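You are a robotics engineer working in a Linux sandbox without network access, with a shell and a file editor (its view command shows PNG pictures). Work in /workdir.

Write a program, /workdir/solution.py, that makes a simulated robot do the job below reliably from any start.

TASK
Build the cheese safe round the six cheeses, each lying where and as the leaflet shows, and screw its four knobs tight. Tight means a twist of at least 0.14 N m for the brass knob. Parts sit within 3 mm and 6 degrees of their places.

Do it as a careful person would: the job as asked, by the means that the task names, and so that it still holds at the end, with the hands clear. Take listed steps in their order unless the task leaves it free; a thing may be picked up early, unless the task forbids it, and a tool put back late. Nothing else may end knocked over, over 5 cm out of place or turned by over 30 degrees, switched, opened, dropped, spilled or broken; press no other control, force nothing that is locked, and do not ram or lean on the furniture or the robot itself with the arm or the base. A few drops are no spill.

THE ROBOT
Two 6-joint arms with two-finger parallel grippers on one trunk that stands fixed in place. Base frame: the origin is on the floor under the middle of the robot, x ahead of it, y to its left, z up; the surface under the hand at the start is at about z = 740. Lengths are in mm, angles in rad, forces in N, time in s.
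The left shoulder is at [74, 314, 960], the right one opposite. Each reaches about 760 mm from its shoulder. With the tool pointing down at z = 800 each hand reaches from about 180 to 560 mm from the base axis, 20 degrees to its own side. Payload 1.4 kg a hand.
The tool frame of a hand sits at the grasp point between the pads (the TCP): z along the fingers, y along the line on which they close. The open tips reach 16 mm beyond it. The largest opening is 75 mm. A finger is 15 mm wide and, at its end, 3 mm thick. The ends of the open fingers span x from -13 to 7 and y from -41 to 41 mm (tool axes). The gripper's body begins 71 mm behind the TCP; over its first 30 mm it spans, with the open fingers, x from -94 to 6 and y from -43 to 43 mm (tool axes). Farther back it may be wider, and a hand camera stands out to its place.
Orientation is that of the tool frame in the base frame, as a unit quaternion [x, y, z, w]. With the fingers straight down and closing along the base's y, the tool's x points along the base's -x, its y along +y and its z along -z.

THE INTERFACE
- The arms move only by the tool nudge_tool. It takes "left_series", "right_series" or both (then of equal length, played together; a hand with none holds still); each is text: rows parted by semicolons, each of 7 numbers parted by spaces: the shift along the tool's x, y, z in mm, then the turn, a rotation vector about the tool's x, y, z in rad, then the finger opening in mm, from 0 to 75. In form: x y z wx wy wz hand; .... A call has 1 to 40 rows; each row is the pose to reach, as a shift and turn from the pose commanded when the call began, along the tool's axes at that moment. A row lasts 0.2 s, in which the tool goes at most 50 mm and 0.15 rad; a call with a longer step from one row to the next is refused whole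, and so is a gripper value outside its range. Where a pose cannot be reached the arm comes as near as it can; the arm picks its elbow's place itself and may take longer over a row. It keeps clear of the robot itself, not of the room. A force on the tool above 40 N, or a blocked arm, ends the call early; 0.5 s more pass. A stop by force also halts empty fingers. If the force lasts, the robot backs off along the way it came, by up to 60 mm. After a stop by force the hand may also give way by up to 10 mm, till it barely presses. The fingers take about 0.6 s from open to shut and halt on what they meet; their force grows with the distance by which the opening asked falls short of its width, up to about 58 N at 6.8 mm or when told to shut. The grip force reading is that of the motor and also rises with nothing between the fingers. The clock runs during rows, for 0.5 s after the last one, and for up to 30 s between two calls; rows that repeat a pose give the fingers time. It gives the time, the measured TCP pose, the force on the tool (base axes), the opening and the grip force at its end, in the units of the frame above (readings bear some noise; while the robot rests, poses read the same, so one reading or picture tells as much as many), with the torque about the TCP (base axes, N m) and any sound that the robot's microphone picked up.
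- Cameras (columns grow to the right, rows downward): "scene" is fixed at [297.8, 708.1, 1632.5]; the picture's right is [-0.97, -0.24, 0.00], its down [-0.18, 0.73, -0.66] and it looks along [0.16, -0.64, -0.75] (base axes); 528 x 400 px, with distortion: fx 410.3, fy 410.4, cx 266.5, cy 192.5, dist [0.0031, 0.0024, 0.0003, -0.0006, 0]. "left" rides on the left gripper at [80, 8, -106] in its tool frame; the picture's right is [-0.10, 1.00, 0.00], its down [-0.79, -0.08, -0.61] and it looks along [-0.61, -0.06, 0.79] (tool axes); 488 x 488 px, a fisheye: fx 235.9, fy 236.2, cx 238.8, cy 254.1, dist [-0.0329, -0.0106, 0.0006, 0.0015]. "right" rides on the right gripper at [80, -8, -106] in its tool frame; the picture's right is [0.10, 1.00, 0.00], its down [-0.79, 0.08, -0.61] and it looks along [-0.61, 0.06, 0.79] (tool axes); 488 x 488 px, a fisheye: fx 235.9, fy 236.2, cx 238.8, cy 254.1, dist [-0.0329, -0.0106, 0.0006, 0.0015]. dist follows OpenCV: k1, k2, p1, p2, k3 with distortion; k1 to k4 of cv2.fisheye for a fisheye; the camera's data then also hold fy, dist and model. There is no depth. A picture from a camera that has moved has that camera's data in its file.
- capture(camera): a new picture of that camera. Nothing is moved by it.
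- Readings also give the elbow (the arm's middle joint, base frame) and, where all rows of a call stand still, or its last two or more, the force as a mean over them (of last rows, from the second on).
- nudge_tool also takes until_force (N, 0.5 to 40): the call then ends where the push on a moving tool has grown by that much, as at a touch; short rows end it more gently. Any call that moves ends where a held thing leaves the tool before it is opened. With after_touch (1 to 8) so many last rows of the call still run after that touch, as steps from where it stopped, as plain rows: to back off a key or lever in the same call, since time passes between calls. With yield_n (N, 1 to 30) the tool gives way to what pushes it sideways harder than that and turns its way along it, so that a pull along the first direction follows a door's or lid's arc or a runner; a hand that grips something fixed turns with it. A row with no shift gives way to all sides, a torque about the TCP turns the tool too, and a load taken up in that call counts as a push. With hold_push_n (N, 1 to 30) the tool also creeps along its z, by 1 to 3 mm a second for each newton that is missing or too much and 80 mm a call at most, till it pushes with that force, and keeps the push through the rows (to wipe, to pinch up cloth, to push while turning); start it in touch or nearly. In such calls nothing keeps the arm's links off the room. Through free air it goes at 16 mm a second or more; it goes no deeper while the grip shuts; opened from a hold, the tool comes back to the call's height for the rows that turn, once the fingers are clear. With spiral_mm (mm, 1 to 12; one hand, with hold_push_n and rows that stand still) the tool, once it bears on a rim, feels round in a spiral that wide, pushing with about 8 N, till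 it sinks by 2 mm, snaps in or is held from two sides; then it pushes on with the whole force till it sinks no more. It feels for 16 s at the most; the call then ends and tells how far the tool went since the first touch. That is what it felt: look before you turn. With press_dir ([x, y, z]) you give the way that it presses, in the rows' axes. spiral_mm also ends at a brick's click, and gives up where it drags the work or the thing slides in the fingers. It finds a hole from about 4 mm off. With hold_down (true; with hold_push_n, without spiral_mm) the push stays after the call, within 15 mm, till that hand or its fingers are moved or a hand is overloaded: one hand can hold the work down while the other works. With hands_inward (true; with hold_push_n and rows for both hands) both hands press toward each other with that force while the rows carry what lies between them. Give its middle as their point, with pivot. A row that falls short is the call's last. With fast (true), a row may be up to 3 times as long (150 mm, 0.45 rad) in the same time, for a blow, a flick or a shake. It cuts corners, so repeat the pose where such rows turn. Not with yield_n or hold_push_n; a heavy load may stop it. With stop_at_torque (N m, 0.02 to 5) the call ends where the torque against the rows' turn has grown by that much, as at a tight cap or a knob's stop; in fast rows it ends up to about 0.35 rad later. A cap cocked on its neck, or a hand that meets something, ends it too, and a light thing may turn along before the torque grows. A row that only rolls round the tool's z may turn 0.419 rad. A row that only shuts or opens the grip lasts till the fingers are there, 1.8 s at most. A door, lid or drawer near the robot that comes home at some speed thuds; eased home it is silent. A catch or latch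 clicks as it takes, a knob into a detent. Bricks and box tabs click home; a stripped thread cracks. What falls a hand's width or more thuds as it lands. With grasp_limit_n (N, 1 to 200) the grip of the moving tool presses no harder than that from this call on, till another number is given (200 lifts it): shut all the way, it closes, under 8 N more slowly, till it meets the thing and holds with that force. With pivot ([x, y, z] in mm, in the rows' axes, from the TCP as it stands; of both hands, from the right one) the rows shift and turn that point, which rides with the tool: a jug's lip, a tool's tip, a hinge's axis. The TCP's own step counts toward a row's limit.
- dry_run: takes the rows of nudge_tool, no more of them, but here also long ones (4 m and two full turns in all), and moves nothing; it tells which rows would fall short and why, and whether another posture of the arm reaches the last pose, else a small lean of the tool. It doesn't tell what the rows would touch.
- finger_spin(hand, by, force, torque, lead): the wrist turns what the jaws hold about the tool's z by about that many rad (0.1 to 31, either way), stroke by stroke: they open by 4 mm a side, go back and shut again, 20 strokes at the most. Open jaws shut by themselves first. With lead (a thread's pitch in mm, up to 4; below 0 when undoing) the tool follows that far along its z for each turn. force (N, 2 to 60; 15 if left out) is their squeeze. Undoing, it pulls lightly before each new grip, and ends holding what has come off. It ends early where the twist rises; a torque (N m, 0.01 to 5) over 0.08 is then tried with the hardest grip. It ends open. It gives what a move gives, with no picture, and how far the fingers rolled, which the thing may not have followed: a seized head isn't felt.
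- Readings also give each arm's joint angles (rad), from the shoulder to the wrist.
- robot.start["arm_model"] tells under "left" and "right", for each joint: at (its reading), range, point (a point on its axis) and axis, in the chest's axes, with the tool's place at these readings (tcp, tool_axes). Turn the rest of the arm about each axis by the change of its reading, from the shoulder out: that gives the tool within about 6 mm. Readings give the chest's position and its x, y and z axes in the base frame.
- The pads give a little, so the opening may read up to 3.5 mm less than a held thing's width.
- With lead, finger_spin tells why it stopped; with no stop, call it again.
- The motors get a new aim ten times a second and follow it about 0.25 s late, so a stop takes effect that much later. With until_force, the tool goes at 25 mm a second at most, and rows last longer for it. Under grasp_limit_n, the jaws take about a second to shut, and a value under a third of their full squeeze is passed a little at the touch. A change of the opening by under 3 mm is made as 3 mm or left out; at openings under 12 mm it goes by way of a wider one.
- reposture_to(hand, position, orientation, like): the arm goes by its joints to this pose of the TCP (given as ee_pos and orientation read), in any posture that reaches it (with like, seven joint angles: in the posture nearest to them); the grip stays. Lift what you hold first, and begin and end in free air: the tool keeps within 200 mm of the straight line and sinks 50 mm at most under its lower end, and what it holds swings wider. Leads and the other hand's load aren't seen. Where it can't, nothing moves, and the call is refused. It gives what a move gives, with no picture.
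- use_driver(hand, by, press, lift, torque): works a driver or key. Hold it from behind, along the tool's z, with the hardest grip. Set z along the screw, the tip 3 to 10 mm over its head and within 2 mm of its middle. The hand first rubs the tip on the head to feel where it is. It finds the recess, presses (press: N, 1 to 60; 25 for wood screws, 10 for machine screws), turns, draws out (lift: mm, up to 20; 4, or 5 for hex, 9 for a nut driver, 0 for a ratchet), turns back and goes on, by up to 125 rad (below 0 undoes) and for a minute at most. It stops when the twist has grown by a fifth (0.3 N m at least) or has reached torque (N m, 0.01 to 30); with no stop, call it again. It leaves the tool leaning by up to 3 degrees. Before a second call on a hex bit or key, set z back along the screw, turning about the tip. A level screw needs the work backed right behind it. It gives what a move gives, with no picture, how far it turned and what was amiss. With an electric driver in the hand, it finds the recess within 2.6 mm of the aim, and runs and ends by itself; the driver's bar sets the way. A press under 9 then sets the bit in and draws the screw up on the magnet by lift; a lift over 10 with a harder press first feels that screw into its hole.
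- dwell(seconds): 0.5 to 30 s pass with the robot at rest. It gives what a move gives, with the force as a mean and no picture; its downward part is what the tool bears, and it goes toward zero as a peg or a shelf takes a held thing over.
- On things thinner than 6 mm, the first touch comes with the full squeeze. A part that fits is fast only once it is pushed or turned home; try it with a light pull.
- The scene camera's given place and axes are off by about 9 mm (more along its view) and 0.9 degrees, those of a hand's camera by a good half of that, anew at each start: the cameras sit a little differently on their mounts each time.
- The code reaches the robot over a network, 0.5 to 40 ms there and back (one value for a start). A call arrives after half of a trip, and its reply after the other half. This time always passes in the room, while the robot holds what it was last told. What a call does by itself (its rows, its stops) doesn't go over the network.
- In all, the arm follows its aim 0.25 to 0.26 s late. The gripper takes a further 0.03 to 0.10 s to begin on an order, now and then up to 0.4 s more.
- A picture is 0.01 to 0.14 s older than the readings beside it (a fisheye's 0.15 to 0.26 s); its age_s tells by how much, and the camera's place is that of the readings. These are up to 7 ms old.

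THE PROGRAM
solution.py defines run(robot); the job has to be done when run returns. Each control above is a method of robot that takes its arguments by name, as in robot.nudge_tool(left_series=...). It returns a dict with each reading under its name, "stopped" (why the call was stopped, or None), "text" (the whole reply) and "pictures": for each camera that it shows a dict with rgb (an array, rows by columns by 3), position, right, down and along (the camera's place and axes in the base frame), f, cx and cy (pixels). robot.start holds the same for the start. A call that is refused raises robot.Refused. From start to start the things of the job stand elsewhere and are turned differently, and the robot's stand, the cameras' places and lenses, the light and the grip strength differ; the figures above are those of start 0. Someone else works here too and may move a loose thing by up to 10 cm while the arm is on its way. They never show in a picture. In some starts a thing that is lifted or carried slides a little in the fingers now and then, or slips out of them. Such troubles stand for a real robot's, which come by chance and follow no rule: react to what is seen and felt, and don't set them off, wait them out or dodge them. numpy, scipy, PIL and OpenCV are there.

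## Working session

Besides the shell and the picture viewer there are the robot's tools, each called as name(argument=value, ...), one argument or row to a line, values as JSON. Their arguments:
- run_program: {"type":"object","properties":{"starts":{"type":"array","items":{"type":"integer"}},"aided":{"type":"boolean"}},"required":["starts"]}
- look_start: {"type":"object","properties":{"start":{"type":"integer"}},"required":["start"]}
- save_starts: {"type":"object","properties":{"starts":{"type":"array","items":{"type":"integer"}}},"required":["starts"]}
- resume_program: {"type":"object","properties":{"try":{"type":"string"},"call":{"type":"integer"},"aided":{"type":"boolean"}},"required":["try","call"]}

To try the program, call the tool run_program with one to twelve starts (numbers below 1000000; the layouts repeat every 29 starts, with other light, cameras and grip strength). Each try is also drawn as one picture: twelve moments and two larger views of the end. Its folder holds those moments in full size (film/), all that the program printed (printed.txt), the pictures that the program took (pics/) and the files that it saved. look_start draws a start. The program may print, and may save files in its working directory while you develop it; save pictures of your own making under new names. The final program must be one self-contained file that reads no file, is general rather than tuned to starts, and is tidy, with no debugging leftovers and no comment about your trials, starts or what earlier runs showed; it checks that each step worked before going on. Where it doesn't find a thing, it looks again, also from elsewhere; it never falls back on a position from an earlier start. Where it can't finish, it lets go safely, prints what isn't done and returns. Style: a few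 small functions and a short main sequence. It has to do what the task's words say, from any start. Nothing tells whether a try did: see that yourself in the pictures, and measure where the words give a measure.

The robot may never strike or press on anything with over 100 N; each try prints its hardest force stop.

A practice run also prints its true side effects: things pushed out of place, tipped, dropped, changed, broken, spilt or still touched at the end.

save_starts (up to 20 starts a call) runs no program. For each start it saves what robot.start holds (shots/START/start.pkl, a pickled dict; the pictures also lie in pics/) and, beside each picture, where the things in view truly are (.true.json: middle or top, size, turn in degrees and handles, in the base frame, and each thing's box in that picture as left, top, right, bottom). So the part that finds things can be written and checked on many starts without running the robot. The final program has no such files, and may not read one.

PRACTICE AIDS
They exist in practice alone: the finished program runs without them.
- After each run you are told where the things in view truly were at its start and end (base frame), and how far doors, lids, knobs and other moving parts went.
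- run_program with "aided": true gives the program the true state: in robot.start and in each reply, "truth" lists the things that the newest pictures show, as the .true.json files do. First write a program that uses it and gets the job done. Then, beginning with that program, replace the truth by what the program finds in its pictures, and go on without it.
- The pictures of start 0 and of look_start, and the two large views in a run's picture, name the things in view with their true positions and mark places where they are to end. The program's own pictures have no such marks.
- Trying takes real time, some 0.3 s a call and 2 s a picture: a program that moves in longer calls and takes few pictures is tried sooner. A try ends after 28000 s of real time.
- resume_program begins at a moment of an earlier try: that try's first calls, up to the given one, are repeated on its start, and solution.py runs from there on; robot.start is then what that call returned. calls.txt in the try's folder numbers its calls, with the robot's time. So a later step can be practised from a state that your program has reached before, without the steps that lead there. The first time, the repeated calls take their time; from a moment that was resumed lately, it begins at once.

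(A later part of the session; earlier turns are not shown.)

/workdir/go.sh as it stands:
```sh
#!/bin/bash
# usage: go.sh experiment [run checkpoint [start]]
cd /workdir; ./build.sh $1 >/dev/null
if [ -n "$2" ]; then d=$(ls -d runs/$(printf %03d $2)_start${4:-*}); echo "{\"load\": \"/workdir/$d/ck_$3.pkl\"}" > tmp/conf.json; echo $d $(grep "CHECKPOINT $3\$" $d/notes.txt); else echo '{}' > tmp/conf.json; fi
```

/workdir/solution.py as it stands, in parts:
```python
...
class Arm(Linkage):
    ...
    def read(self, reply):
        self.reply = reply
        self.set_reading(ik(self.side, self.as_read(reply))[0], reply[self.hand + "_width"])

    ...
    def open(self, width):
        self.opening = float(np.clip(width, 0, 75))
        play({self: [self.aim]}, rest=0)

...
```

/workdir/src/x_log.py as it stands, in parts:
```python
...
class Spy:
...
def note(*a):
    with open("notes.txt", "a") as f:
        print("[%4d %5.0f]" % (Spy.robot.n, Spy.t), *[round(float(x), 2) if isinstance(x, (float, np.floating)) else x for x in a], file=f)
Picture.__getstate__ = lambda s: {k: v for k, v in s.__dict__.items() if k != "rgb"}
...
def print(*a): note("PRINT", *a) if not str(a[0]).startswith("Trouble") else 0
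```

```bash
cd /workdir && sed -n 260,480p src/h_main.py; cat rep.sh build.sh; cat dev.py | head -80
```

```text
        note("   ->", brief(inv(mouth(job, local, guides)) @ thing.pose()), lag)
        if (thing.pose() - job.base.pose() @ local)[2, 3] < depth - 3.8:
            return
        arm.nudge(8.5 * EZ)
    raise Trouble("the %s won't go in" % thing.kind)


def plug(job, arm, local):
    """Puts the held part into its place and lowers it till it bears."""
    thing, rest = arm.held, THREAD * (arm.held.kind == "knob")
    enter(job, arm, local)
    goal = shifted(job.base.pose() @ local, rest * EZ)
    for n in range(13):
        height = (thing.pose() - goal)[2, 3]
        if height > 10 and arm.lag()[2] > -5:
            arm.line(holding(arm, goal, max(height - (12 if n == 0 else 35), 4)), 7)
            if n == 0 and thing.kind in PANELS and (check_hold(arm, *job.base.with_riders()) < 0.45 or gap(thing.pose(), goal)[1] > 3 * DEG):
                raise Trouble("a corner of the panel has missed its groove")
        elif height > -1.5 and arm.lag()[2] > (-2.5 if height < 2 else -7):
            arm.nudge(-2.5 * EZ)
    check_hold(arm, *job.base.with_riders())
    note("  home", brief(inv(goal) @ thing.pose()), arm.lag())
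    if (thing.pose() - goal)[2, 3] > 3:
        raise Trouble("the %s sticks on its way down" % thing.kind)
    release(arm, job.base, shifted(local, rest * EZ), PLAY[thing.kind])


def sits(job, thing, place, slack=0.0):
    """Whether a thing is in a place; what is plugged in is held there by its fit."""
    if not thing.known or thing.parent is not job.base:
        return False
    shift, turn = min((gap(thing.local(), T) for T in alike(thing.kind, place)), key=lambda miss: miss[1])
    return shift < 12 if thing.kind in DEPTH else shift < 1.7 + slack and (turn < (3.5 + slack) * DEG or TURNS.get(thing.kind) == 12)


def left_to_do(job, kind, slack=0.0):
    """The things of a kind that are not in a place, and the places that are not filled."""
    return ([t for t in job.all(kind) if not any(sits(job, t, T, slack) for T in PLACES[kind])],
            [T for T in PLACES[kind] if not any(sits(job, t, T, slack) for t in job.all(kind))])


def next_move(job, kind):
    """Pairs the things of a kind with their places, and tells which to move first, where to and how."""
    things, places = left_to_do(job, kind)
    moves = [[plan_move(job, thing, alike(kind, job.base.pose() @ T)) for T in places] for thing in things]
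    order = least_sum(np.minimum([[move.cost for move in row] for row in moves], DETOUR + 3))[1]

    def urgency(option):
        thing, place, move = option
        near, far = (np.linalg.norm(T[:2, 3] - (60, 300)) for T in (thing.pose(), job.base.pose() @ place))
        return (near if kind in PANELS else 1000 * (move.cost > DETOUR + 3) - far) - 2000 * (thing.parent is None)
    return min(((things[i], places[j], moves[i][j]) for j, i in enumerate(order)), key=urgency)


def install(job, kind):
    """Brings one more thing of a kind to its place; by way of the table, if no grasp suits both ends."""
    thing, place, move = next_move(job, kind)
    if move.arm is None:
        make_room(job, thing)
        move = plan_move(job, thing, alike(kind, job.base.pose() @ place))
    for detours in range(2):
        if move.cost > (DETOUR + 3 if thing.parent is not job.base and not detours else 40):
            set_aside(job, thing, alike(kind, job.base.pose() @ place))
            move = plan_move(job, thing, alike(kind, job.base.pose() @ place))
    local = min(alike(kind, place), key=lambda T: gap(job.base.pose() @ T, move.goal)[1]) if move.arm else None
    arm = pick(job, move, thing)
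    for attempt in range(2):
        try:
            return plug(job, arm, local) if kind in DEPTH else lay(job, arm, job.base, local)
        except Trouble as trouble:
            note("trouble", trouble)
            draw_back(job, arm)
            if attempt or not arm.held:
                raise


def inspect(job, kinds):
    """Measures from above, from two sides, where the things of these kinds lie."""
    for thing in job.all(*kinds):
        thing.loosen(lying(1.5, 2))
    for arm in view(job, apply(job.base.pose(), PLACES[kinds[0]][0][2, 3] * EZ), 2, 150):
        observe(arm, *job.base.with_riders())
    note("  inspected", *[(t.kind, brief(t.local())[[0, 1, 5]]) for t in job.all(*kinds)])


def place_all(job, kinds):
    """Brings all things of these kinds to their places, and sets right what has come to lie askew."""
    count = len(job.all(*kinds))
    for moves in range(count + 7):
        def undone():
            return [kind for kind in kinds if left_to_do(job, kind, 0.25 * max(moves - count - 1, 0))[0]]
        if not undone() and kinds[0] in CHEESES:
            persist(job, inspect, kinds)
        if not undone():
            return
        persist(job, install, undone()[0])
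    raise Hopeless("the %s won't sit in its place" % undone()[0])


# ---------------------------------------------------------------- the knobs

STROKES = np.array([[pinch((0, 0, 13), yaw, tilt) for yaw in range(360, -360, -10)] for tilt in range(-20, 41, 10)])
TIGHT = 0.19  # N m, with a margin over the 0.14 asked for


def can_turn(arm, tools):
    return np.minimum(arm.reach(tools), arm.reach(above(tools, 30)) + 0.05) > 0.1


def stroke_angles(arm, places):
    """For each tilt of the hand, the longest stroke round a knob in degrees, less a little for the tilt."""
    free, run, longest = can_turn(arm, places[..., None, None, :, :] @ STROKES), 0, 0
    for k in range(free.shape[-1]):
        run = (run + 10) * free[..., k]
        longest = np.maximum(longest, run)
    return np.minimum(longest - 10, 220) - np.abs(np.arange(-20, 41, 10))


def plan_stroke(job, place):
    """The arm and the run of tool poses that turn a knob farthest in one stroke."""
    arm = max(job.arms, key=lambda arm: stroke_angles(arm, place).max())
    tools = place @ STROKES[stroke_angles(arm, place).argmax()]
    stops = np.flatnonzero(np.r_[True, ~can_turn(arm, tools), True])
    k = np.diff(stops).argmax()
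    if stops[k + 1] - stops[k] < 6:
        raise Trouble("a knob is out of reach")
    return arm, tools[stops[k]:stops[k + 1] - 1]


def wrench(arm, path):
    """Turns the knob on slowly with a full grip, and tells the twist that it bears."""
    arm.grip(55)
    play({arm: [fk(arm.side, q) for q in np.linspace(path[0], path[1], 4)]})
    twists = []
    for k in (1, 2, 3):
        arm.follow(path[k:k + 2], 0.5)
        twists.append(arm.reply[arm.hand + "_moment"][2])
    return twists


def screw(job, knob):
    """Screws a knob down stroke by stroke till it is tight; the pads slip before the thread could strip."""
    seat = min(PLACES["knob"], key=lambda T: gap(T, knob.local())[0])
    arm, tools = plan_stroke(job, flat(*knob.pose()[:2, 3], (job.base.pose() @ seat)[2, 3]))
    note("SCREW", arm.hand, len(tools) * 10 - 10, np.arccos(-tools[0][2, 2]) / DEG)
    job.make_way(arm)
    arm.opening, before = 33.0, knob.pose()
    for T in (tools[-1], tools[0]):
        job.go(arm, retreat(arm, T, 30))
        observe(arm, knob, *[t for t in job.base.with_riders() if t is not knob])
    path = np.array([arm.joints_for(T) for T in shifted(tools, (knob.pose() - before)[:3, 3] * (1, 1, 0))])
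    arm.glide(fk(arm.side, path[0]))
    for stroke in range(int(3600 / (10 * len(path) - 10)) + 2):
        arm.grip(FORCE["knob"])
        if abs(arm.width - 21) > 3:
            raise Trouble("the fingers missed a knob")
        snug = arm.follow(path, 2, stop_at_torque=0.15)
        k = np.linalg.norm(path - arm.q, axis=1).argmin()
        note("  stroke", stroke, k, snug, arm.width, arm.reply[arm.hand + "_moment"][2], arm.lag())
        arm.open(33)
        arm.follow(np.vstack([ik(arm.side, arm.aim)[0], path[k::-1]]), 2)
        if snug:
            twists = wrench(arm, path)
            note("  twists", twists, "after turns", (stroke * (len(path) - 1) + k) / 36)
            arm.open(33)
            arm.follow(path[4::-1], 2)
            if np.median(twists) > TIGHT:
                knob.put(job.base, flat(*knob.local()[:2, 3], seat[2, 3]), spread(1, 1, 3, 1, 1, 0))
                arm.line(retreat(arm, arm.pose(), 35))
                observe(arm, knob, job.roof)
                note("  knob at", brief(inv(seat) @ knob.local()))
                return
    raise Trouble("a knob doesn't come tight")


# ---------------------------------------------------------------- the job

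def bring_base(job):
    for _ in range(5):
        if persist(job, pull_base):
            return


def build(job):
    rack_home = job.rack.pose()
    for kinds in (CHEESES[:3], ["shelf"], CHEESES[3:], ["post"], ["short"], ["long"], ["roof"], ["knob"]):
        if "long" in kinds and any(panel.parent is job.rack for panel in job.all("long")):
            persist(job, turn_rack, rack_home)
        place_all(job, kinds)
        checkpoint(job, kinds[-1])
    for knob in job.all("knob"):
        persist(job, screw, knob)


def stand_clear(job):
    """Sets down what the hands hold and parks them."""
    for arm in job.arms:
        try:
            draw_back(job, arm)
            if arm.held:
                put_down(job, arm)
            job.park(arm)
        except Trouble as trouble:
            print("The %s hand could not be parked: %s" % (arm.hand, trouble))


def run(robot):
    job = Job(robot)
    survey(job)
    try:
        bring_base(job)
        build(job)
    except Hopeless as trouble:
        print("Not done:", trouble)
    stand_clear(job)
#!/bin/bash
# usage: rep.sh run  -> short report of each start
for d in /workdir/runs/$(printf %03d $1)_start${2:-*}; do echo "== $(basename $d): picks $(grep -c PICK $d/notes.txt) pecks $(grep -c '  try' $d/notes.txt) $(grep 'real time' $d/notes.txt | cut -c1-60)"; grep -E "TROUBLE|trouble|!!|DONE|MISSING \[.+\]|Traceback|Error|SEARCH|PRINT" $d/notes.txt | cut -c1-${W:-150} | head -${N:-14}; done
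#!/bin/bash
# usage: build.sh [experiment file]
cd /workdir
if [ -n "$1" ]; then cat src/[a-h]_*.py src/x_log.py src/$1.py > solution.py; else cat src/[a-h]_*.py > solution.py; fi
python -c "import ast;ast.parse(open('solution.py').read())"; wc -l solution.py
import glob, pickle, json, os, sys, time
from tools import montage
for f in sorted(glob.glob('/workdir/src/[a-h]_*.py')): exec(compile(open(f).read(),f,'exec'))
np.set_printoptions(precision=2,suppress=True,linewidth=170)
def start(s): return pickle.load(open('/workdir/shots/%d/start.pkl'%s,'rb'))
def log(run,s='*'): return pickle.load(open(glob.glob('/workdir/runs/%03d_start%s/log.pkl'%(run,s))[0],'rb'))
def cam_pose(p): return pose(p["position"], np.column_stack([p["right"], p["down"], p["along"]]))
def truth(s):
    T=[]
    for f in glob.glob('/workdir/shots/%d/pics/*.true.json'%(s%29)):
        for t in json.load(open(f))['things']:
            if not any(u['name']==t['name'] and np.linalg.norm(np.subtract(u['centre'],t['centre']))<3 for u in T): T.append(t)
    return T
def reading(r,h):
    T=fk(SIDE[h],np.delete(r[h+'_joint angles'],2)); T[:3,3]=r[h+'_ee_pos']; return T
def world(r):
    b=Belief(); arms={}
    for h in SIDE:
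        T=reading(r,h); arms[h]=Linkage(b,SIDE[h],ik(SIDE[h],T)[0],inv(T)@cam_pose(r['pictures'][h]))
    return b,arms
def take(arm,p,w=75.0):
    arm.set_reading(ik(arm.side,cam_pose(p)@inv(arm.mount))[0],w); return Picture(p,arm)
def overlay(pic,bodies,scale=3,box=None,found=True):
    im=(255*(pic.raw[...,::-1]/255.)**.75).astype(np.uint8)
    if box is None: box=(0,0,488,488)
    x0,y0,x1,y1=box
    im=cv2.resize(im[y0:y1,x0:x1],None,fx=scale,fy=scale,interpolation=cv2.INTER_CUBIC)
    for b,(i,s) in visible_edges(pic,bodies).items():
        uv,n,J=edge_geometry(pic,b,i); o,w=search_edges(pic,uv,n,s,np.full(len(i),.7))
        for p,ww in zip(uv,w):
            cv2.circle(im,tuple((((p-(x0,y0)+.5)*scale-.5)*16).astype(int)),16 if scale<5 else 24,(0,255,0) if ww>.5 else (0,0,255),-1,cv2.LINE_AA,4)
    return im[::-1,::-1].copy()
def crop(pic,body,bodies=None,size=480):
    uv=pic.project(apply(inv(pic.arm.camera.pose())@body.pose(),body.shape.points)); c=(uv.min(0)+uv.max(0))/2; r=int(min(243,(uv.max(0)-uv.min(0)).max()/2+6))
    c=np.clip(c,r,488-r).astype(int)
    im=overlay(pic,bodies or [body],size/(2*r),(c[0]-r,c[1]-r,c[0]+r,c[1]+r)); return cv2.resize(im,(size,size))
KIND={'short gauze panel':'short','marble base':'base','wooden roof':'roof','round white cheese':'white','log cheese':'log','slatted shelf':'shelf','heart cheese':'heart','long gauze panel':'long','grooved post':'post','pyramid cheese':'pyramid','round yellow cheese':'yellow','square cheese':'square'}
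def true_pose(t):
    k=KIND[t['name']]; return flat(*t['centre'][:2],t['foot_top_z'][0]+(TENON if k=='post' else 0),t['yaw']*DEG)
def from_truth(b,T):
    for t in T:
        k=KIND[t['name']]; b.things.append(Frame(b,k).put(None,true_pose(t),lying(.6,.5) if k not in('post','short','long') else spread(.6,.6,1.5,.5,.5,.5)))
    for k,ns in (('post rack',('post',)),('panel rack',('short','long'))):
        P=[t.pose() for t in b.things if t.kind in ns]
        if len(P)==4: b.things.append(Frame(b,k).put(None,flat(*np.mean(P,0)[:2,3],TABLE,yaw_of(P[0])),lying(1,.6)))
def shots(L):
    last=L[0]
    for r in L:
        if 'left_width' in r: last=r
        for h,p in r.get('pictures',{}).items():
            if h in SIDE: yield h,p,last
def retake(arms,h,p,last):
    for o in SIDE:
        if o!=h: arms[o].set_reading(ik(SIDE[o],reading(last,o))[0],last[o+'_width'])
    return take(arms[h],p,last[h+'_width'])
def pixel_rays(pic,uv):
    d=(uv-pic.centre)/pic.focal; r=np.linalg.norm(d,axis=-1)+1e-9; t=r.copy()
    for _ in range(6): t=r/np.polyval([*pic.dist[::-1],1],t*t)
    return np.concatenate([d*(np.sin(t)/r)[...,None],np.cos(t)[...,None]],-1)
def paint_samples(pic):
    uv=np.stack(np.meshgrid(np.arange(0,488,2.),np.arange(0,340,2.)),-1); C=pic.arm.camera.pose()
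    R=pixel_rays(pic,uv).reshape(-1,3)@C[:3,:3].T; d,p,u=cast_rays(pic,R); X=C[:3,3]+R*d[:,None]
    code=(p*3+np.where(u>.9,0,np.where(abs(u)<.35,1,2))).reshape(uv.shape[:2]).astype(np.uint8); k=np.ones((3,3),np.uint8)
    ok=((cv2.erode(code,k)==cv2.dilate(code,k))&pic.shows(uv)).ravel()&(d<600)&((p!=0)|((X[:,0]>330)&(X[:,0]<700)&(X[:,1]>-550)&(X[:,1]<450)))
    return code.ravel()[ok],tone(pic.rgb[:340:2,::2]).reshape(-1,3)[ok]
def log(run,s='*'):
    L=pickle.load(open(glob.glob('/workdir/runs/%03d_start%s/log.pkl'%(run,s))[0],'rb'))
    for r in L:
        for p in r.get('pictures',{}).values():
            if p['rgb'].ndim<3: p['rgb']=cv2.imdecode(p['rgb'],1)
    return L
exec(compile(open('/workdir/src/x_log.py').read(),'x_log','exec'))
del print; sys.tracebacklimit=-4 if 0 else 8
def note(*a): print(*[round(float(x), 2) if isinstance(x, (float, np.floating)) else x for x in a])
def rdir(run,s='*'): return glob.glob('/workdir/runs/%03d_start%s'%(run,s))[0]
def ck(run,name,s='*'): return restore(rdir(run,s)+'/ck_%s.pkl'%name)
def snaps(run,ns,s='*',cols=3,size=520,kinds=None,dots=True,half=None):
    ims=[]
    for n in ns:
        j,rows=pickle.load(open(rdir(run,s)+'/snaps/%04d.pkl'%n,'rb')); im=(255*(cv2.imdecode(j,1)/255.)**.7).astype(np.uint8)
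```

```bash
cd /workdir && python - <<'E'
p='src/x_log.py'; s=open(p).read()
s=s.replace('''        print("[%4d %5.0f]" % (Spy.robot.n, Spy.t), *[round(float(x), 2) if isinstance(x, (float, np.floating)) else x for x in a], file=f)''','''        f.write("[%4d %5.0f] " % (Spy.robot.n, Spy.t) + " ".join(str(round(float(x), 2) if isinstance(x, (float, np.floating)) else x) for x in a) + "\\n")''')
open(p,'w').write(s)
E
./go.sh x2; cd tmp && python - <<'E' 2>&1 | tail -5
exec(open('/workdir/solution.py').read())
class R: n=3
Spy.robot=R()
note("hello", 1.2345, np.array([1.,2])); print("Not done:", "x"); print("Trouble:", "y")
import builtins; builtins.print(open('notes.txt').read()[-200:])
E
rm -f /workdir/tmp/notes.txt
```

```text
[   3     0] hello 1.23 [1. 2.]
[   3     0] PRINT Not done: x
```

run_program(
  starts=[0,5,10,13,20,23],
  aided=true,
)

```text
start 0: the program ran to its end; ended at 519 s after 252 calls; force stops 1, the hardest at 40 N; side effects: none; picture: runs/035_start0/film.png
truly, at the start (base frame, mm): marble base middle [688.0, 15.0, 752.0], turned 176.0 degrees; grooved post middle [494.0, 318.0, 820.0], turned 89.0 degrees; grooved post middle [493.0, 268.0, 820.0], turned 89.0 degrees; grooved post middle [492.0, 218.0, 820.0], turned 89.0 degrees; grooved post middle [492.0, 168.0, 820.0], turned 89.0 degrees; short gauze panel middle [573.0, 240.0, 800.0], turned -90.0 degrees; short gauze panel middle [611.0, 240.0, 800.0], turned -90.0 degrees; long gauze panel middle [649.0, 240.0, 800.0], turned -90.0 degrees; long gauze panel middle [687.0, 240.0, 800.0], turned -90.0 degrees; slatted shelf middle [450.0, -453.0, 768.0], turned -79.0 degrees; wooden roof middle [652.0, -372.0, 758.0], turned -86.0 degrees;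 round white cheese middle [382.0, 12.0, 757.0], turned 42.0 degrees; pyramid cheese middle [488.0, -164.0, 759.0], turned -23.0 degrees; round yellow cheese middle [667.0, -190.0, 753.0], turned 17.0 degrees; heart cheese middle [461.0, -298.0, 752.0], turned -179.0 degrees; log cheese middle [486.0, -50.0, 754.0], turned 41.0 degrees
truly, at the end (base frame, mm): marble base middle [503.0, -39.0, 752.0], turned -113.0 degrees; grooved post middle [494.0, 318.0, 820.0], turned 89.0 degrees; grooved post middle [493.0, 268.0, 820.0], turned 89.0 degrees; grooved post middle [492.0, 218.0, 820.0], turned 89.0 degrees; grooved post middle [492.0, 168.0, 820.0], turned 89.0 degrees; short gauze panel middle [573.0, 240.0, 800.0], turned -90.0 degrees; short gauze panel middle [611.0, 240.0, 800.0], turned -90.0 degrees; long gauze panel middle [649.0, 240.0, 800.0], turned -90.0 degrees; long gauze panel middle [687.0, 240.0, 800.0], turned -90.0 degrees; slatted shelf middle [450.0, -453.0, 768.0], turned -79.0 degrees; wooden roof middle [652.0, -372.0, 758.0], turned -86.0 degrees; round white cheese middle [384.0, -631.0, 757.0], turned -55.0 degrees; pyramid cheese middle [511.0, -615.0, 759.0], turned -31.0 degrees; round yellow cheese middle [667.0, -190.0, 753.0], turned 17.0 degrees; heart cheese middle [461.0, -298.0, 752.0], turned -179.0 degrees; log cheese middle [536.0, 455.0, 754.0], turned 120.0 degrees

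start 5: the program ran to its end; ended at 456 s after 164 calls; force stops 0; side effects: none; picture: runs/035_start5/film.png
truly, at the start (base frame, mm): marble base middle [611.0, 11.0, 752.0], turned -173.0 degrees; grooved post middle [327.0, 410.0, 820.0], turned 92.0 degrees; grooved post middle [329.0, 360.0, 820.0], turned 92.0 degrees; grooved post middle [331.0, 310.0, 820.0], turned 92.0 degrees; grooved post middle [333.0, 260.0, 820.0], turned 92.0 degrees; short gauze panel middle [550.0, 313.0, 800.0], turned -94.0 degrees; short gauze panel middle [588.0, 311.0, 800.0], turned -94.0 degrees; long gauze panel middle [626.0, 309.0, 800.0], turned -94.0 degrees; long gauze panel middle [664.0, 306.0, 800.0], turned -94.0 degrees; slatted shelf middle [328.0, -374.0, 768.0], turned -92.0 degrees; wooden roof middle [522.0, -396.0, 758.0], turned -98.0 degrees; round white cheese middle [293.0, 51.0, 757.0], turned -46.0 degrees; pyramid cheese middle [362.0, -236.0, 759.0], turned -39.0 degrees; round yellow cheese middle [552.0, -198.0, 753.0], turned -53.0 degrees; heart cheese middle [442.0, -185.0, 752.0], turned 78.0 degrees; log cheese middle [313.0, -53.0, 754.0], turned 52.0 degrees
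truly, at the end (base frame, mm): marble base middle [611.0, 11.0, 752.0], turned -173.0 degrees; grooved post middle [329.0, 360.0, 820.0], turned 92.0 degrees; grooved post middle [331.0, 310.0, 820.0], turned 92.0 degrees; grooved post middle [333.0, 260.0, 820.0], turned 92.0 degrees; long gauze panel middle [626.0, 309.0, 800.0], turned -94.0 degrees; long gauze panel middle [664.0, 306.0, 800.0], turned -94.0 degrees; slatted shelf middle [328.0, -374.0, 768.0], turned -92.0 degrees; wooden roof middle [522.0, -396.0, 758.0], turned -98.0 degrees; pyramid cheese middle [362.0, -236.0, 759.0], turned -39.0 degrees; round yellow cheese middle [552.0, -198.0, 753.0], turned -53.0 degrees; heart cheese middle [442.0, -185.0, 752.0], turned 78.0 degrees; log cheese middle [313.0, -53.0, 754.0], turned 52.0 degrees; brass knob middle [466.0, 258.0, 751.0], turned 102.0 degrees; brass knob middle [272.0, -177.0, 751.0], turned -32.0 degrees; post holder middle [330.0, 335.0, 751.0], turned -88.0 degrees; panel holder middle [607.0, 310.0, 750.0], turned -94.0 degrees

start 10: the program ran to its end; ended at 539 s after 284 calls; force stops 0; side effects: none; picture: runs/035_start10/film.png
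truly, at the start (base frame, mm): marble base middle [678.0, -27.0, 752.0], turned 82.0 degrees; grooved post middle [441.0, 386.0, 820.0], turned 78.0 degrees; grooved post middle [430.0, 337.0, 820.0], turned 78.0 degrees; grooved post middle [420.0, 288.0, 820.0], turned 78.0 degrees; grooved post middle [410.0, 239.0, 820.0], turned 78.0 degrees; short gauze panel middle [516.0, 241.0, 800.0], turned -91.0 degrees; short gauze panel middle [554.0, 241.0, 800.0], turned -91.0 degrees; long gauze panel middle [592.0, 240.0, 800.0], turned -91.0 degrees; long gauze panel middle [630.0, 240.0, 800.0], turned -91.0 degrees; slatted shelf middle [370.0, -295.0, 768.0], turned -88.0 degrees; wooden roof middle [555.0, -361.0, 758.0], turned -96.0 degrees; round white cheese middle [721.0, 181.0, 757.0], turned -145.0 degrees; pyramid cheese middle [512.0, 48.0, 759.0], turned -173.0 degrees; round yellow cheese middle [479.0, -149.0, 753.0], turned -31.0 degrees; heart cheese middle [354.0, -39.0, 752.0], turned 140.0 degrees; log cheese middle [501.0, -74.0, 754.0], turned -68.0 degrees
truly, at the end (base frame, mm): marble base middle [386.0, -11.0, 752.0], turned 90.0 degrees; grooved post middle [441.0, 386.0, 820.0], turned 78.0 degrees; grooved post middle [410.0, 239.0, 820.0], turned 78.0 degrees; short gauze panel middle [554.0, 241.0, 800.0], turned -91.0 degrees; long gauze panel middle [592.0, 240.0, 800.0], turned -91.0 degrees; long gauze panel middle [630.0, 240.0, 800.0], turned -91.0 degrees; slatted shelf middle [370.0, -295.0, 768.0], turned -88.0 degrees; wooden roof middle [555.0, -361.0, 758.0], turned -96.0 degrees; round white cheese middle [721.0, 181.0, 757.0], turned -145.0 degrees; pyramid cheese middle [387.0, -9.0, 783.0], turned 90.0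 degrees; round yellow cheese middle [328.0, 203.0, 753.0], turned -6.0 degrees; heart cheese middle [343.0, -484.0, 752.0], turned 0.0 degrees; log cheese middle [529.0, -593.0, 754.0], turned -120.0 degrees; square cheese middle [351.0, 459.0, 752.0], turned -91.0 degrees; brass knob middle [362.0, -611.0, 751.0], turned 159.0 degrees; brass knob middle [305.0, 349.0, 751.0], turned -128.0 degrees

start 13: the program ran to its end; ended at 1630 s after 866 calls; force stops 0; side effects: none; picture: runs/035_start13/film.png
truly, at the start (base frame, mm): marble base middle [646.0, -74.0, 752.0], turned 178.0 degrees; grooved post middle [433.0, 309.0, 820.0], turned 90.0 degrees; grooved post middle [433.0, 259.0, 820.0], turned 90.0 degrees; grooved post middle [433.0, 209.0, 820.0], turned 90.0 degrees; grooved post middle [433.0, 159.0, 820.0], turned 90.0 degrees; short gauze panel middle [565.0, 160.0, 800.0], turned -67.0 degrees; short gauze panel middle [600.0, 175.0, 800.0], turned -67.0 degrees; long gauze panel middle [635.0, 190.0, 800.0], turned -67.0 degrees; long gauze panel middle [670.0, 204.0, 800.0], turned -67.0 degrees; slatted shelf middle [416.0, -578.0, 768.0], turned 89.0 degrees; wooden roof middle [558.0, -376.0, 758.0], turned 2.0 degrees; round white cheese middle [364.0, 208.0, 757.0], turned 96.0 degrees; pyramid cheese middle [341.0, 116.0, 759.0], turned 112.0 degrees; round yellow cheese middle [317.0, -258.0, 753.0], turned 4.0 degrees; heart cheese middle [386.0, -240.0, 752.0], turned 94.0 degrees; log cheese middle [426.0, -11.0, 754.0], turned -28.0 degrees
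truly, at the end (base frame, mm): marble base middle [409.0, -45.0, 752.0], turned 179.0 degrees; grooved post middle [433.0, 309.0, 820.0], turned 90.0 degrees; grooved post middle [650.0, -105.0, 753.0], turned 49.0 degrees; grooved post middle [310.0, 31.0, 822.0], turned -91.0 degrees; grooved post middle [508.0, -121.0, 822.0], turned 90.0 degrees; short gauze panel middle [565.0, 160.0, 800.0], turned -67.0 degrees; short gauze panel middle [600.0, 175.0, 800.0], turned -67.0 degrees; long gauze panel middle [635.0, 190.0, 800.0], turned -67.0 degrees; long gauze panel middle [670.0, 204.0, 800.0], turned -67.0 degrees; slatted shelf middle [404.0, -49.0, 792.0], turned 180.0 degrees; wooden roof middle [558.0, -376.0, 758.0], turned 2.0 degrees; round white cheese middle [356.0, -44.0, 781.0], turned 93.0 degrees; pyramid cheese middle [408.0, -45.0, 783.0], turned -1.0 degrees; round yellow cheese middle [461.0, -46.0, 777.0], turned 5.0 degrees; heart cheese middle [353.0, -50.0, 832.0], turned 0.0 degrees; square cheese middle [454.0, -50.0, 832.0], turned 91.0 degrees

start 20: the program ran to its end; ended at 320 s after 88 calls; force stops 0; side effects: none; picture: runs/035_start20/film.png
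truly, at the start (base frame, mm): marble base middle [604.0, -155.0, 752.0], turned -90.0 degrees; grooved post middle [496.0, 273.0, 820.0], turned 75.0 degrees; grooved post middle [483.0, 224.0, 820.0], turned 75.0 degrees; grooved post middle [470.0, 176.0, 820.0], turned 75.0 degrees; grooved post middle [457.0, 128.0, 820.0], turned 75.0 degrees; short gauze panel middle [627.0, 139.0, 800.0], turned -65.0 degrees; short gauze panel middle [662.0, 155.0, 800.0], turned -65.0 degrees; long gauze panel middle [696.0, 171.0, 800.0], turned -65.0 degrees; long gauze panel middle [730.0, 187.0, 800.0], turned -65.0 degrees; slatted shelf middle [413.0, -534.0, 768.0], turned -88.0 degrees; wooden roof middle [616.0, -439.0, 758.0], turned 87.0 degrees; round white cheese middle [381.0, 16.0, 757.0], turned 102.0 degrees; pyramid cheese middle [466.0, -396.0, 759.0], turned 26.0 degrees; round yellow cheese middle [747.0, -212.0, 753.0], turned 28.0 degrees; heart cheese middle [335.0, -300.0, 752.0], turned -51.0 degrees; log cheese middle [483.0, 26.0, 754.0], turned -82.0 degrees
truly, at the end (base frame, mm): marble base middle [604.0, -155.0, 752.0], turned -90.0 degrees; grooved post middle [457.0, 128.0, 820.0], turned 75.0 degrees; short gauze panel middle [627.0, 139.0, 800.0], turned -65.0 degrees; short gauze panel middle [662.0, 155.0, 800.0], turned -65.0 degrees; long gauze panel middle [696.0, 171.0, 800.0], turned -65.0 degrees; long gauze panel middle [730.0, 187.0, 800.0], turned -65.0 degrees; slatted shelf middle [413.0, -534.0, 768.0], turned -88.0 degrees; wooden roof middle [616.0, -439.0, 758.0], turned 87.0 degrees; round white cheese middle [381.0, 16.0, 757.0], turned 102.0 degrees; pyramid cheese middle [466.0, -396.0, 759.0], turned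 26.0 degrees; round yellow cheese middle [747.0, -212.0, 753.0], turned 28.0 degrees; heart cheese middle [335.0, -300.0, 752.0], turned -51.0 degrees; log cheese middle [483.0, 26.0, 754.0], turned -82.0 degrees; square cheese middle [371.0, -117.0, 752.0], turned 16.0 degrees; brass knob middle [389.0, 246.0, 751.0], turned -142.0 degrees; brass knob middle [393.0, 94.0, 751.0], turned 13.0 degrees

start 23: the program ran to its end; ended at 474 s after 147 calls; force stops 0; side effects: none; picture: runs/035_start23/film.png
truly, at the start (base frame, mm): marble base middle [664.0, -109.0, 752.0], turned -97.0 degrees; grooved post middle [473.0, 201.0, 820.0], turned 92.0 degrees; grooved post middle [475.0, 151.0, 820.0], turned 92.0 degrees; grooved post middle [477.0, 101.0, 820.0], turned 92.0 degrees; grooved post middle [479.0, 51.0, 820.0], turned 92.0 degrees; short gauze panel middle [598.0, 170.0, 800.0], turned -86.0 degrees; short gauze panel middle [636.0, 173.0, 800.0], turned -86.0 degrees; long gauze panel middle [674.0, 175.0, 800.0], turned -86.0 degrees; long gauze panel middle [712.0, 178.0, 800.0], turned -86.0 degrees; slatted shelf middle [411.0, -531.0, 768.0], turned -93.0 degrees; wooden roof middle [627.0, -532.0, 758.0], turned -107.0 degrees; round white cheese middle [458.0, -209.0, 757.0], turned -129.0 degrees; pyramid cheese middle [518.0, -312.0, 759.0], turned 131.0 degrees; round yellow cheese middle [380.0, -32.0, 753.0], turned 33.0 degrees; heart cheese middle [374.0, -354.0, 752.0], turned 115.0 degrees; log cheese middle [482.0, -32.0, 754.0], turned -63.0 degrees
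truly, at the end (base frame, mm): marble base middle [664.0, -109.0, 752.0], turned -97.0 degrees; grooved post middle [473.0, 201.0, 820.0], turned 92.0 degrees; grooved post middle [475.0, 151.0, 820.0], turned 92.0 degrees; grooved post middle [477.0, 101.0, 820.0], turned 92.0 degrees; grooved post middle [479.0, 51.0, 820.0], turned 92.0 degrees; short gauze panel middle [598.0, 170.0, 800.0], turned -86.0 degrees; short gauze panel middle [636.0, 173.0, 800.0], turned -86.0 degrees; long gauze panel middle [674.0, 175.0, 800.0], turned -86.0 degrees; long gauze panel middle [712.0, 178.0, 800.0], turned -86.0 degrees; slatted shelf middle [411.0, -531.0, 768.0], turned -93.0 degrees; wooden roof middle [627.0, -532.0, 758.0], turned -107.0 degrees; round white cheese middle [458.0, -209.0, 757.0], turned -129.0 degrees; pyramid cheese middle [518.0, -312.0, 759.0], turned 131.0 degrees; round yellow cheese middle [380.0, -32.0, 753.0], turned 33.0 degrees; heart cheese middle [374.0, -354.0, 752.0], turned 115.0 degrees; log cheese middle [482.0, -32.0, 754.0], turned -63.0 degrees
```

```bash
cd /workdir; ./rep.sh 35 2>&1 | tail -100
```

```text
== 035_start0: picks 4 pecks 0 [ 252   519] real time 537.65 cpu 71.81 MB 455
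[ 109   218] !! stopped in row 25 (right hand): the held thing left the tool; the commanded pose is now the measured one []
[ 109   218] TROUBLE stopped in row 25 (right hand): the held thing left the tool; the commanded pose is now the measured one
[ 149   290] !! stopped in row 2 (left hand): the force on the tool passed its limit at 40 N (the readings are from after the stop); the commanded pos
[ 149   290] TROUBLE stopped in row 2 (left hand): the force on the tool passed its limit at 40 N (the readings are from after the stop); the commande
[ 175   347] !! stopped in row 18 (left hand): the held thing left the tool; the commanded pose is now the measured one []
[ 175   347] TROUBLE stopped in row 18 (left hand): the held thing left the tool; the commanded pose is now the measured one
[ 210   413] !! stopped in row 22 (left hand): the held thing left the tool; the commanded pose is now the measured one []
[ 210   413] TROUBLE stopped in row 22 (left hand): the held thing left the tool; the commanded pose is now the measured one
[ 218   441] TROUBLE the base is not where it was
[ 218   441] SEARCH ['base'] [487.78 -28.11 740.  ]
[ 246   502] !! stopped in row 23 (right hand): the held thing left the tool; the commanded pose is now the measured one []
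[ 246   502] TROUBLE stopped in row 23 (right hand): the held thing left the tool; the commanded pose is now the measured one
[ 246   502] NOT DONE a step failed time and again
== 035_start10: picks 8 pecks 0 [ 284   539] real time 556.89 cpu 72.64 MB 454
[ 191   352] !! stopped in row 22 (right hand): the held thing left the tool; the commanded pose is now the measured one []
[ 191   352] TROUBLE stopped in row 22 (right hand): the held thing left the tool; the commanded pose is now the measured one
[ 220   406] !! stopped in row 16 (right hand): the held thing left the tool; the commanded pose is now the measured one []
[ 220   406] TROUBLE stopped in row 16 (right hand): the held thing left the tool; the commanded pose is now the measured one
[ 283   518] TROUBLE the white is out of reach
[ 283   518] TROUBLE the white is out of reach
[ 283   518] TROUBLE the white is out of reach
[ 283   518] TROUBLE the white is out of reach
[ 283   518] TROUBLE the white is out of reach
[ 283   518] TROUBLE the white is out of reach
[ 283   518] NOT DONE a step failed time and again
== 035_start13: picks 20 pecks 21 [ 866  1630] real time 1743.33 cpu 155.45 MB 456
[  27    51] MISSING ['panel rack']
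[  27    51] SEARCH ['panel rack'] [ 267. -196.  740.]
[  92   195] !! stopped in row 4 (right hand): the held thing left the tool; the commanded pose is now the measured one ["left hand out of reach, appr
[  92   195] TROUBLE stopped in row 4 (right hand): the held thing left the tool; the commanded pose is now the measured one
[ 569   921] trouble the post sticks on its way down
[ 584   938] trouble the post sticks on its way down
[ 586   943] TROUBLE the post sticks on its way down
[ 646  1030] trouble the post sticks on its way down
[ 652  1039] trouble something is in the way of the left hand
[ 654  1044] TROUBLE something is in the way of the left hand
[ 670  1069] TROUBLE something is in the way of the left hand
[ 673  1074] TROUBLE the post is not where it was
[ 673  1074] SEARCH ['post'] [597.96 -28.66 740.  ]
[ 678  1090] SEARCH ['post'] [ 270. -100.  740.]
== 035_start20: picks 6 pecks 0 [  88   320] real time 330.76 cpu 64.89 MB 455
[  27    49] MISSING ['post rack', 'panel rack', 'white', 'log', 'square', 'knob', 'knob']
[  27    49] SEARCH ['post rack', 'panel rack', 'white', 'log', 'square', 'knob', 'knob'] [402. 233. 740.]
[  31    88] SEARCH ['post rack', 'panel rack', 'log', 'square', 'knob', 'knob'] [216. 131. 740.]
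[  35   100] SEARCH ['post rack', 'panel rack', 'log', 'square'] [ 780. -694.  740.]
[  35   100] SEARCH ['post rack', 'panel rack', 'log', 'square'] [ 795. -346.  740.]
[  40   115] SEARCH ['post rack', 'panel rack', 'log', 'square'] [ 390. -118.  740.]
[  47   150] TROUBLE the square is not where it was
[  47   150] SEARCH ['square'] [ 372.82 -123.89  740.  ]
[  55   183] TROUBLE the square is not where it was
[  55   183] SEARCH ['square'] [ 373.1 -124.1  740. ]
[  63   216] TROUBLE the square is not where it was
[  63   216] SEARCH ['square'] [ 373.   -123.55  740.  ]
[  71   248] TROUBLE the square is not where it was
[  71   248] SEARCH ['square'] [ 372.63 -123.82  740.  ]
== 035_start23: picks 7 pecks 0 [ 147   474] real time 467.3 cpu 92.63 MB 455
[  27    49] MISSING ['post rack', 'panel rack', 'log', 'knob', 'knob', 'knob', 'knob']
[  27    49] SEARCH ['post rack', 'panel rack', 'log', 'knob', 'knob', 'knob', 'knob'] [405. 521. 740.]
[  31    88] SEARCH ['post rack', 'panel rack', 'log', 'knob', 'knob', 'knob', 'knob'] [ 303. -301.  740.]
[  36   103] SEARCH ['post rack', 'panel rack', 'knob', 'knob', 'knob'] [ 813. -667.  740.]
[  37   110] SEARCH ['post rack', 'panel rack', 'knob', 'knob', 'knob'] [ 381. -142.  740.]
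[  41   121] SEARCH ['post rack', 'panel rack', 'knob'] [ 270. -100.  740.]
[  45   138] SEARCH ['post rack', 'panel rack', 'knob'] [270. 150. 740.]
[  50   155] SEARCH ['post rack', 'panel rack', 'knob'] [ 270. -350.  740.]
[  55   172] SEARCH ['post rack', 'panel rack', 'knob'] [270. 400. 740.]
[  60   189] SEARCH ['post rack', 'panel rack'] [ 480. -100.  740.]
[  65   206] SEARCH ['panel rack'] [480. 150. 740.]
[  70   226] SEARCH ['panel rack'] [ 480. -350.  740.]
[  75   242] SEARCH ['panel rack'] [480. 400. 740.]
[  80   255] SEARCH ['panel rack'] [ 680. -100.  740.]
== 035_start5: picks 4 pecks 0 [ 164   456] real time 532.24 cpu 149.13 MB 821
[  27    50] MISSING ['log', 'knob', 'knob']
[  27    50] SEARCH ['log', 'knob', 'knob'] [ 669. -520.  740.]
[  31    86] SEARCH ['log', 'knob', 'knob'] [ 270. -100.  740.]
[  36   103] SEARCH ['log', 'knob', 'knob'] [270. 150. 740.]
[ 128   282] TROUBLE the base is not where it was
[ 128   282] SEARCH ['base'] [621.3   52.69 740.  ]
[ 135   317] TROUBLE the base is not where it was
[ 135   317] SEARCH ['base'] [637.11  25.94 740.  ]
[ 142   350] TROUBLE the base is not where it was
[ 142   350] SEARCH ['base'] [636.07  36.76 740.  ]
[ 149   383] TROUBLE the base is not where it was
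[ 149   383] SEARCH ['base'] [636.03  38.01 740.  ]
[ 156   416] TROUBLE the base is not where it was
[ 156   416] SEARCH ['base'] [637.14  37.85 740.  ]
```

```bash
cd /workdir && for s in 20 23 5 13; do echo "== $s"; head -8 runs/033_start$s/notes.txt | cut -c1-170; echo ..; head -8 runs/035_start$s/notes.txt | cut -c1-170; done 2>&1 | tail -80
```

```text
== 20
[  27    49]   offers [('base', np.float64(0.89), array([ 608., -153.])), ('base', np.float64(0.89), array([ 608., -153.])), ('base', np.float64(0.89), array([ 607., -153
[  27    49] [0.89 0.85 0.87 0.81 0.84 0.81]
[  27    49]   offers [('base', np.float64(0.86), array([ 608., -158.])), ('base', np.float64(0.86), array([ 606., -160.])), ('base', np.float64(0.86), array([ 610., -156
[  27    49] [0.87 0.86 0.78 0.84 0.84 0.69]
[  27    49] [0.89 0.87 0.87 0.81 0.83 0.8 ]
[  27    49]   offers [('shelf', np.float64(0.8), array([ 415., -535.])), ('roof', np.float64(0.81), array([ 611., -440.])), ('roof', np.float64(0.81), array([ 620., -439
[  27    49]   offers [('post rack', np.float64(0.72), array([474., 202.])), ('post rack', np.float64(0.68), array([474., 202.])), ('post rack', np.float64(0.54), array([
[  27    49]   offers [('panel rack', np.float64(0.82), array([673., 166.])), ('panel rack', np.float64(0.63), array([664., 187.])), ('panel rack', np.float64(0.57), arra
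..
[  27    49]   offers [('base', np.float64(0.89), array([ 606., -154.])), ('base', np.float64(0.89), array([ 607., -154.])), ('base', np.float64(0.89), array([ 606., -154
[  27    49] [0.89 0.84 0.86 0.82 0.84 0.81]
[  27    49]   offers [('base', np.float64(0.87), array([ 603., -158.])), ('base', np.float64(0.87), array([ 602., -160.])), ('base', np.float64(0.87), array([ 604., -156
[  27    49] [0.61 0.52 0.42 0.47 0.46 0.61]
[  27    49] [0.47 0.46 0.48 0.44 0.5  0.48]
[  27    49]   offers [('roof', np.float64(0.81), array([ 630., -434.])), ('shelf', np.float64(0.8), array([ 436., -538.])), ('roof', np.float64(0.81), array([ 637., -434
[  27    49]   offers [('post rack', np.float64(0.23), array([479., 276.])), ('post rack', np.float64(0.22), array([498., 281.])), ('post rack', np.float64(0.21), array([
[  27    49]   offers [('panel rack', np.float64(0.5), array([667., 222.])), ('panel rack', np.float64(0.49), array([660., 221.])), ('panel rack', np.float64(0.21), array
== 23
[  27    49]   offers [('base', np.float64(0.89), array([665., -94.])), ('base', np.float64(0.89), array([ 666., -100.])), ('base', np.float64(0.89), array([665., -91.]))
[  27    49] [0.9  0.86 0.89 0.85 0.85 0.82]
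[  27    49]   offers [('base', np.float64(0.87), array([ 667., -111.])), ('base', np.float64(0.87), array([ 666., -114.])), ('base', np.float64(0.87), array([ 666., -113
[  27    49] [0.88 0.85 0.85 0.72 0.7  0.64]
[  27    49] [0.89 0.88 0.89 0.86 0.84 0.82]
[  27    49]   offers [('roof', np.float64(0.85), array([ 622., -533.])), ('shelf', np.float64(0.81), array([ 413., -532.])), ('roof', np.float64(0.85), array([ 631., -53
[  27    49]   offers [('post rack', np.float64(0.72), array([472., 128.])), ('post rack', np.float64(0.68), array([471., 128.])), ('post rack', np.float64(0.38), array([
[  27    49]   offers [('panel rack', np.float64(0.7), array([649., 175.])), ('panel rack', np.float64(0.59), array([648., 197.])), ('panel rack', np.float64(0.56), array
..
[  27    49]   offers [('base', np.float64(0.9), array([664., -93.])), ('base', np.float64(0.9), array([665., -98.])), ('base', np.float64(0.9), array([665., -96.]))]
[  27    49] [0.9  0.86 0.88 0.86 0.85 0.81]
[  27    49]   offers [('base', np.float64(0.86), array([ 668., -107.])), ('base', np.float64(0.87), array([ 667., -108.])), ('base', np.float64(0.87), array([ 670., -101
[  27    49] [0.63 0.78 0.51 0.56 0.32 0.36]
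[  27    49] [0.46 0.52 0.54 0.52 0.52 0.57]
[  27    49]   offers [('roof', np.float64(0.84), array([ 638., -526.])), ('shelf', np.float64(0.81), array([ 426., -534.])), ('roof', np.float64(0.84), array([ 645., -52
[  27    49]   offers [('post rack', np.float64(0.25), array([464., 120.])), ('post rack', np.float64(0.24), array([464., 119.])), ('post rack', np.float64(0.22), array([
[  27    49]   offers [('panel rack', np.float64(0.24), array([219., -33.])), ('panel rack', np.float64(0.23), array([219., -33.])), ('panel rack', np.float64(0.23), arra
== 5
[  27    50]   offers [('base', np.float64(0.88), array([605.,  22.])), ('base', np.float64(0.88), array([607.,  21.])), ('base', np.float64(0.88), array([606.,  20.]))]
[  27    50] [0.89 0.86 0.88 0.87 0.87 0.84]
[  27    50]   offers [('base', np.float64(0.89), array([613.,  10.])), ('base', np.float64(0.89), array([613.,   9.])), ('base', np.float64(0.89), array([614.,  10.]))]
[  27    50] [0.9  0.87 0.89 0.89 0.88 0.83]
[  27    50] [0.88 0.87 0.89 0.87 0.87 0.82]
[  27    50]   offers [('roof', np.float64(0.81), array([ 518., -396.])), ('shelf', np.float64(0.77), array([ 326., -375.])), ('shelf', np.float64(0.48), array([ 324., -3
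[  27    50]   offers [('post rack', np.float64(0.75), array([330., 336.])), ('post rack', np.float64(0.68), array([330., 336.])), ('post rack', np.float64(0.54), array([
[  27    50]   offers [('panel rack', np.float64(0.81), array([605., 310.])), ('panel rack', np.float64(0.67), array([604., 310.])), ('panel rack', np.float64(0.63), arra
..
[  27    50]   offers [('base', np.float64(0.89), array([606.,  23.])), ('base', np.float64(0.89), array([608.,  22.])), ('base', np.float64(0.89), array([610.,  19.]))]
[  27    50] [0.89 0.85 0.87 0.87 0.87 0.84]
[  27    50]   offers [('base', np.float64(0.89), array([615.,   7.])), ('base', np.float64(0.89), array([614.,   8.])), ('base', np.float64(0.89), array([615.,   7.]))]
[  27    50] [0.5  0.47 0.5  0.85 0.47 0.79]
[  27    50] [0.27 0.28 0.3  0.31 0.38 0.39]
[  27    50]   offers [('roof', np.float64(0.82), array([ 527., -395.])), ('shelf', np.float64(0.77), array([ 335., -371.])), ('shelf', np.float64(0.62), array([ 335., -3
[  27    50]   offers [('post rack', np.float64(0.55), array([331., 357.])), ('post rack', np.float64(0.52), array([331., 358.])), ('post rack', np.float64(0.49), array([
[  27    50]   offers [('panel rack', np.float64(0.63), array([605., 327.])), ('panel rack', np.float64(0.58), array([608., 344.])), ('panel rack', np.float64(0.56), arra
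== 13
[  27    51]   offers [('base', np.float64(0.9), array([647., -73.])), ('base', np.float64(0.9), array([646., -74.])), ('base', np.float64(0.9), array([647., -74.]))]
[  27    51] [0.89 0.88 0.89 0.88 0.88 0.85]
[  27    51]   offers [('base', np.float64(0.86), array([656., -83.])), ('base', np.float64(0.49), array([ 683., -150.])), ('base', np.float64(0.48), array([ 698., -153.]
[  27    51] [0.86 0.85 0.86 0.84 0.8  0.74]
[  27    51] [0.9  0.89 0.88 0.87 0.87 0.84]
[  27    51]   offers [('roof', np.float64(0.83), array([ 557., -375.])), ('shelf', np.float64(0.84), array([ 419., -579.])), ('roof', np.float64(0.79), array([ 565., -37
[  27    51]   offers [('post rack', np.float64(0.73), array([429., 237.])), ('post rack', np.float64(0.68), array([429., 237.])), ('post rack', np.float64(0.2), array([ 
[  27    51]   offers [('panel rack', np.float64(0.7), array([611., 184.])), ('panel rack', np.float64(0.61), array([601., 208.])), ('panel rack', np.float64(0.58), array
..
[  27    51]   offers [('base', np.float64(0.9), array([647., -72.])), ('base', np.float64(0.9), array([647., -72.])), ('base', np.float64(0.9), array([648., -73.]))]
[  27    51] [0.89 0.88 0.89 0.88 0.87 0.86]
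[  27    51]   offers [('base', np.float64(0.85), array([638., -82.])), ('base', np.float64(0.46), array([ 686., -151.])), ('base', np.float64(0.46), array([ 690., -165.]
[  27    51] [0.71 0.85 0.86 0.84 0.79 0.74]
[  27    51] [0.89 0.9  0.89 0.87 0.86 0.85]
[  27    51]   offers [('roof', np.float64(0.83), array([ 551., -378.])), ('shelf', np.float64(0.84), array([ 412., -580.])), ('shelf', np.float64(0.8), array([ 410., -58
[  27    51]   offers [('post rack', np.float64(0.73), array([435., 236.])), ('post rack', np.float64(0.68), array([435., 236.])), ('post rack', np.float64(0.19), array([
[  27    51]   offers [('panel rack', np.float64(0.49), array([603., 179.])), ('panel rack', np.float64(0.46), array([599., 213.])), ('panel rack', np.float64(0.41), arra
```

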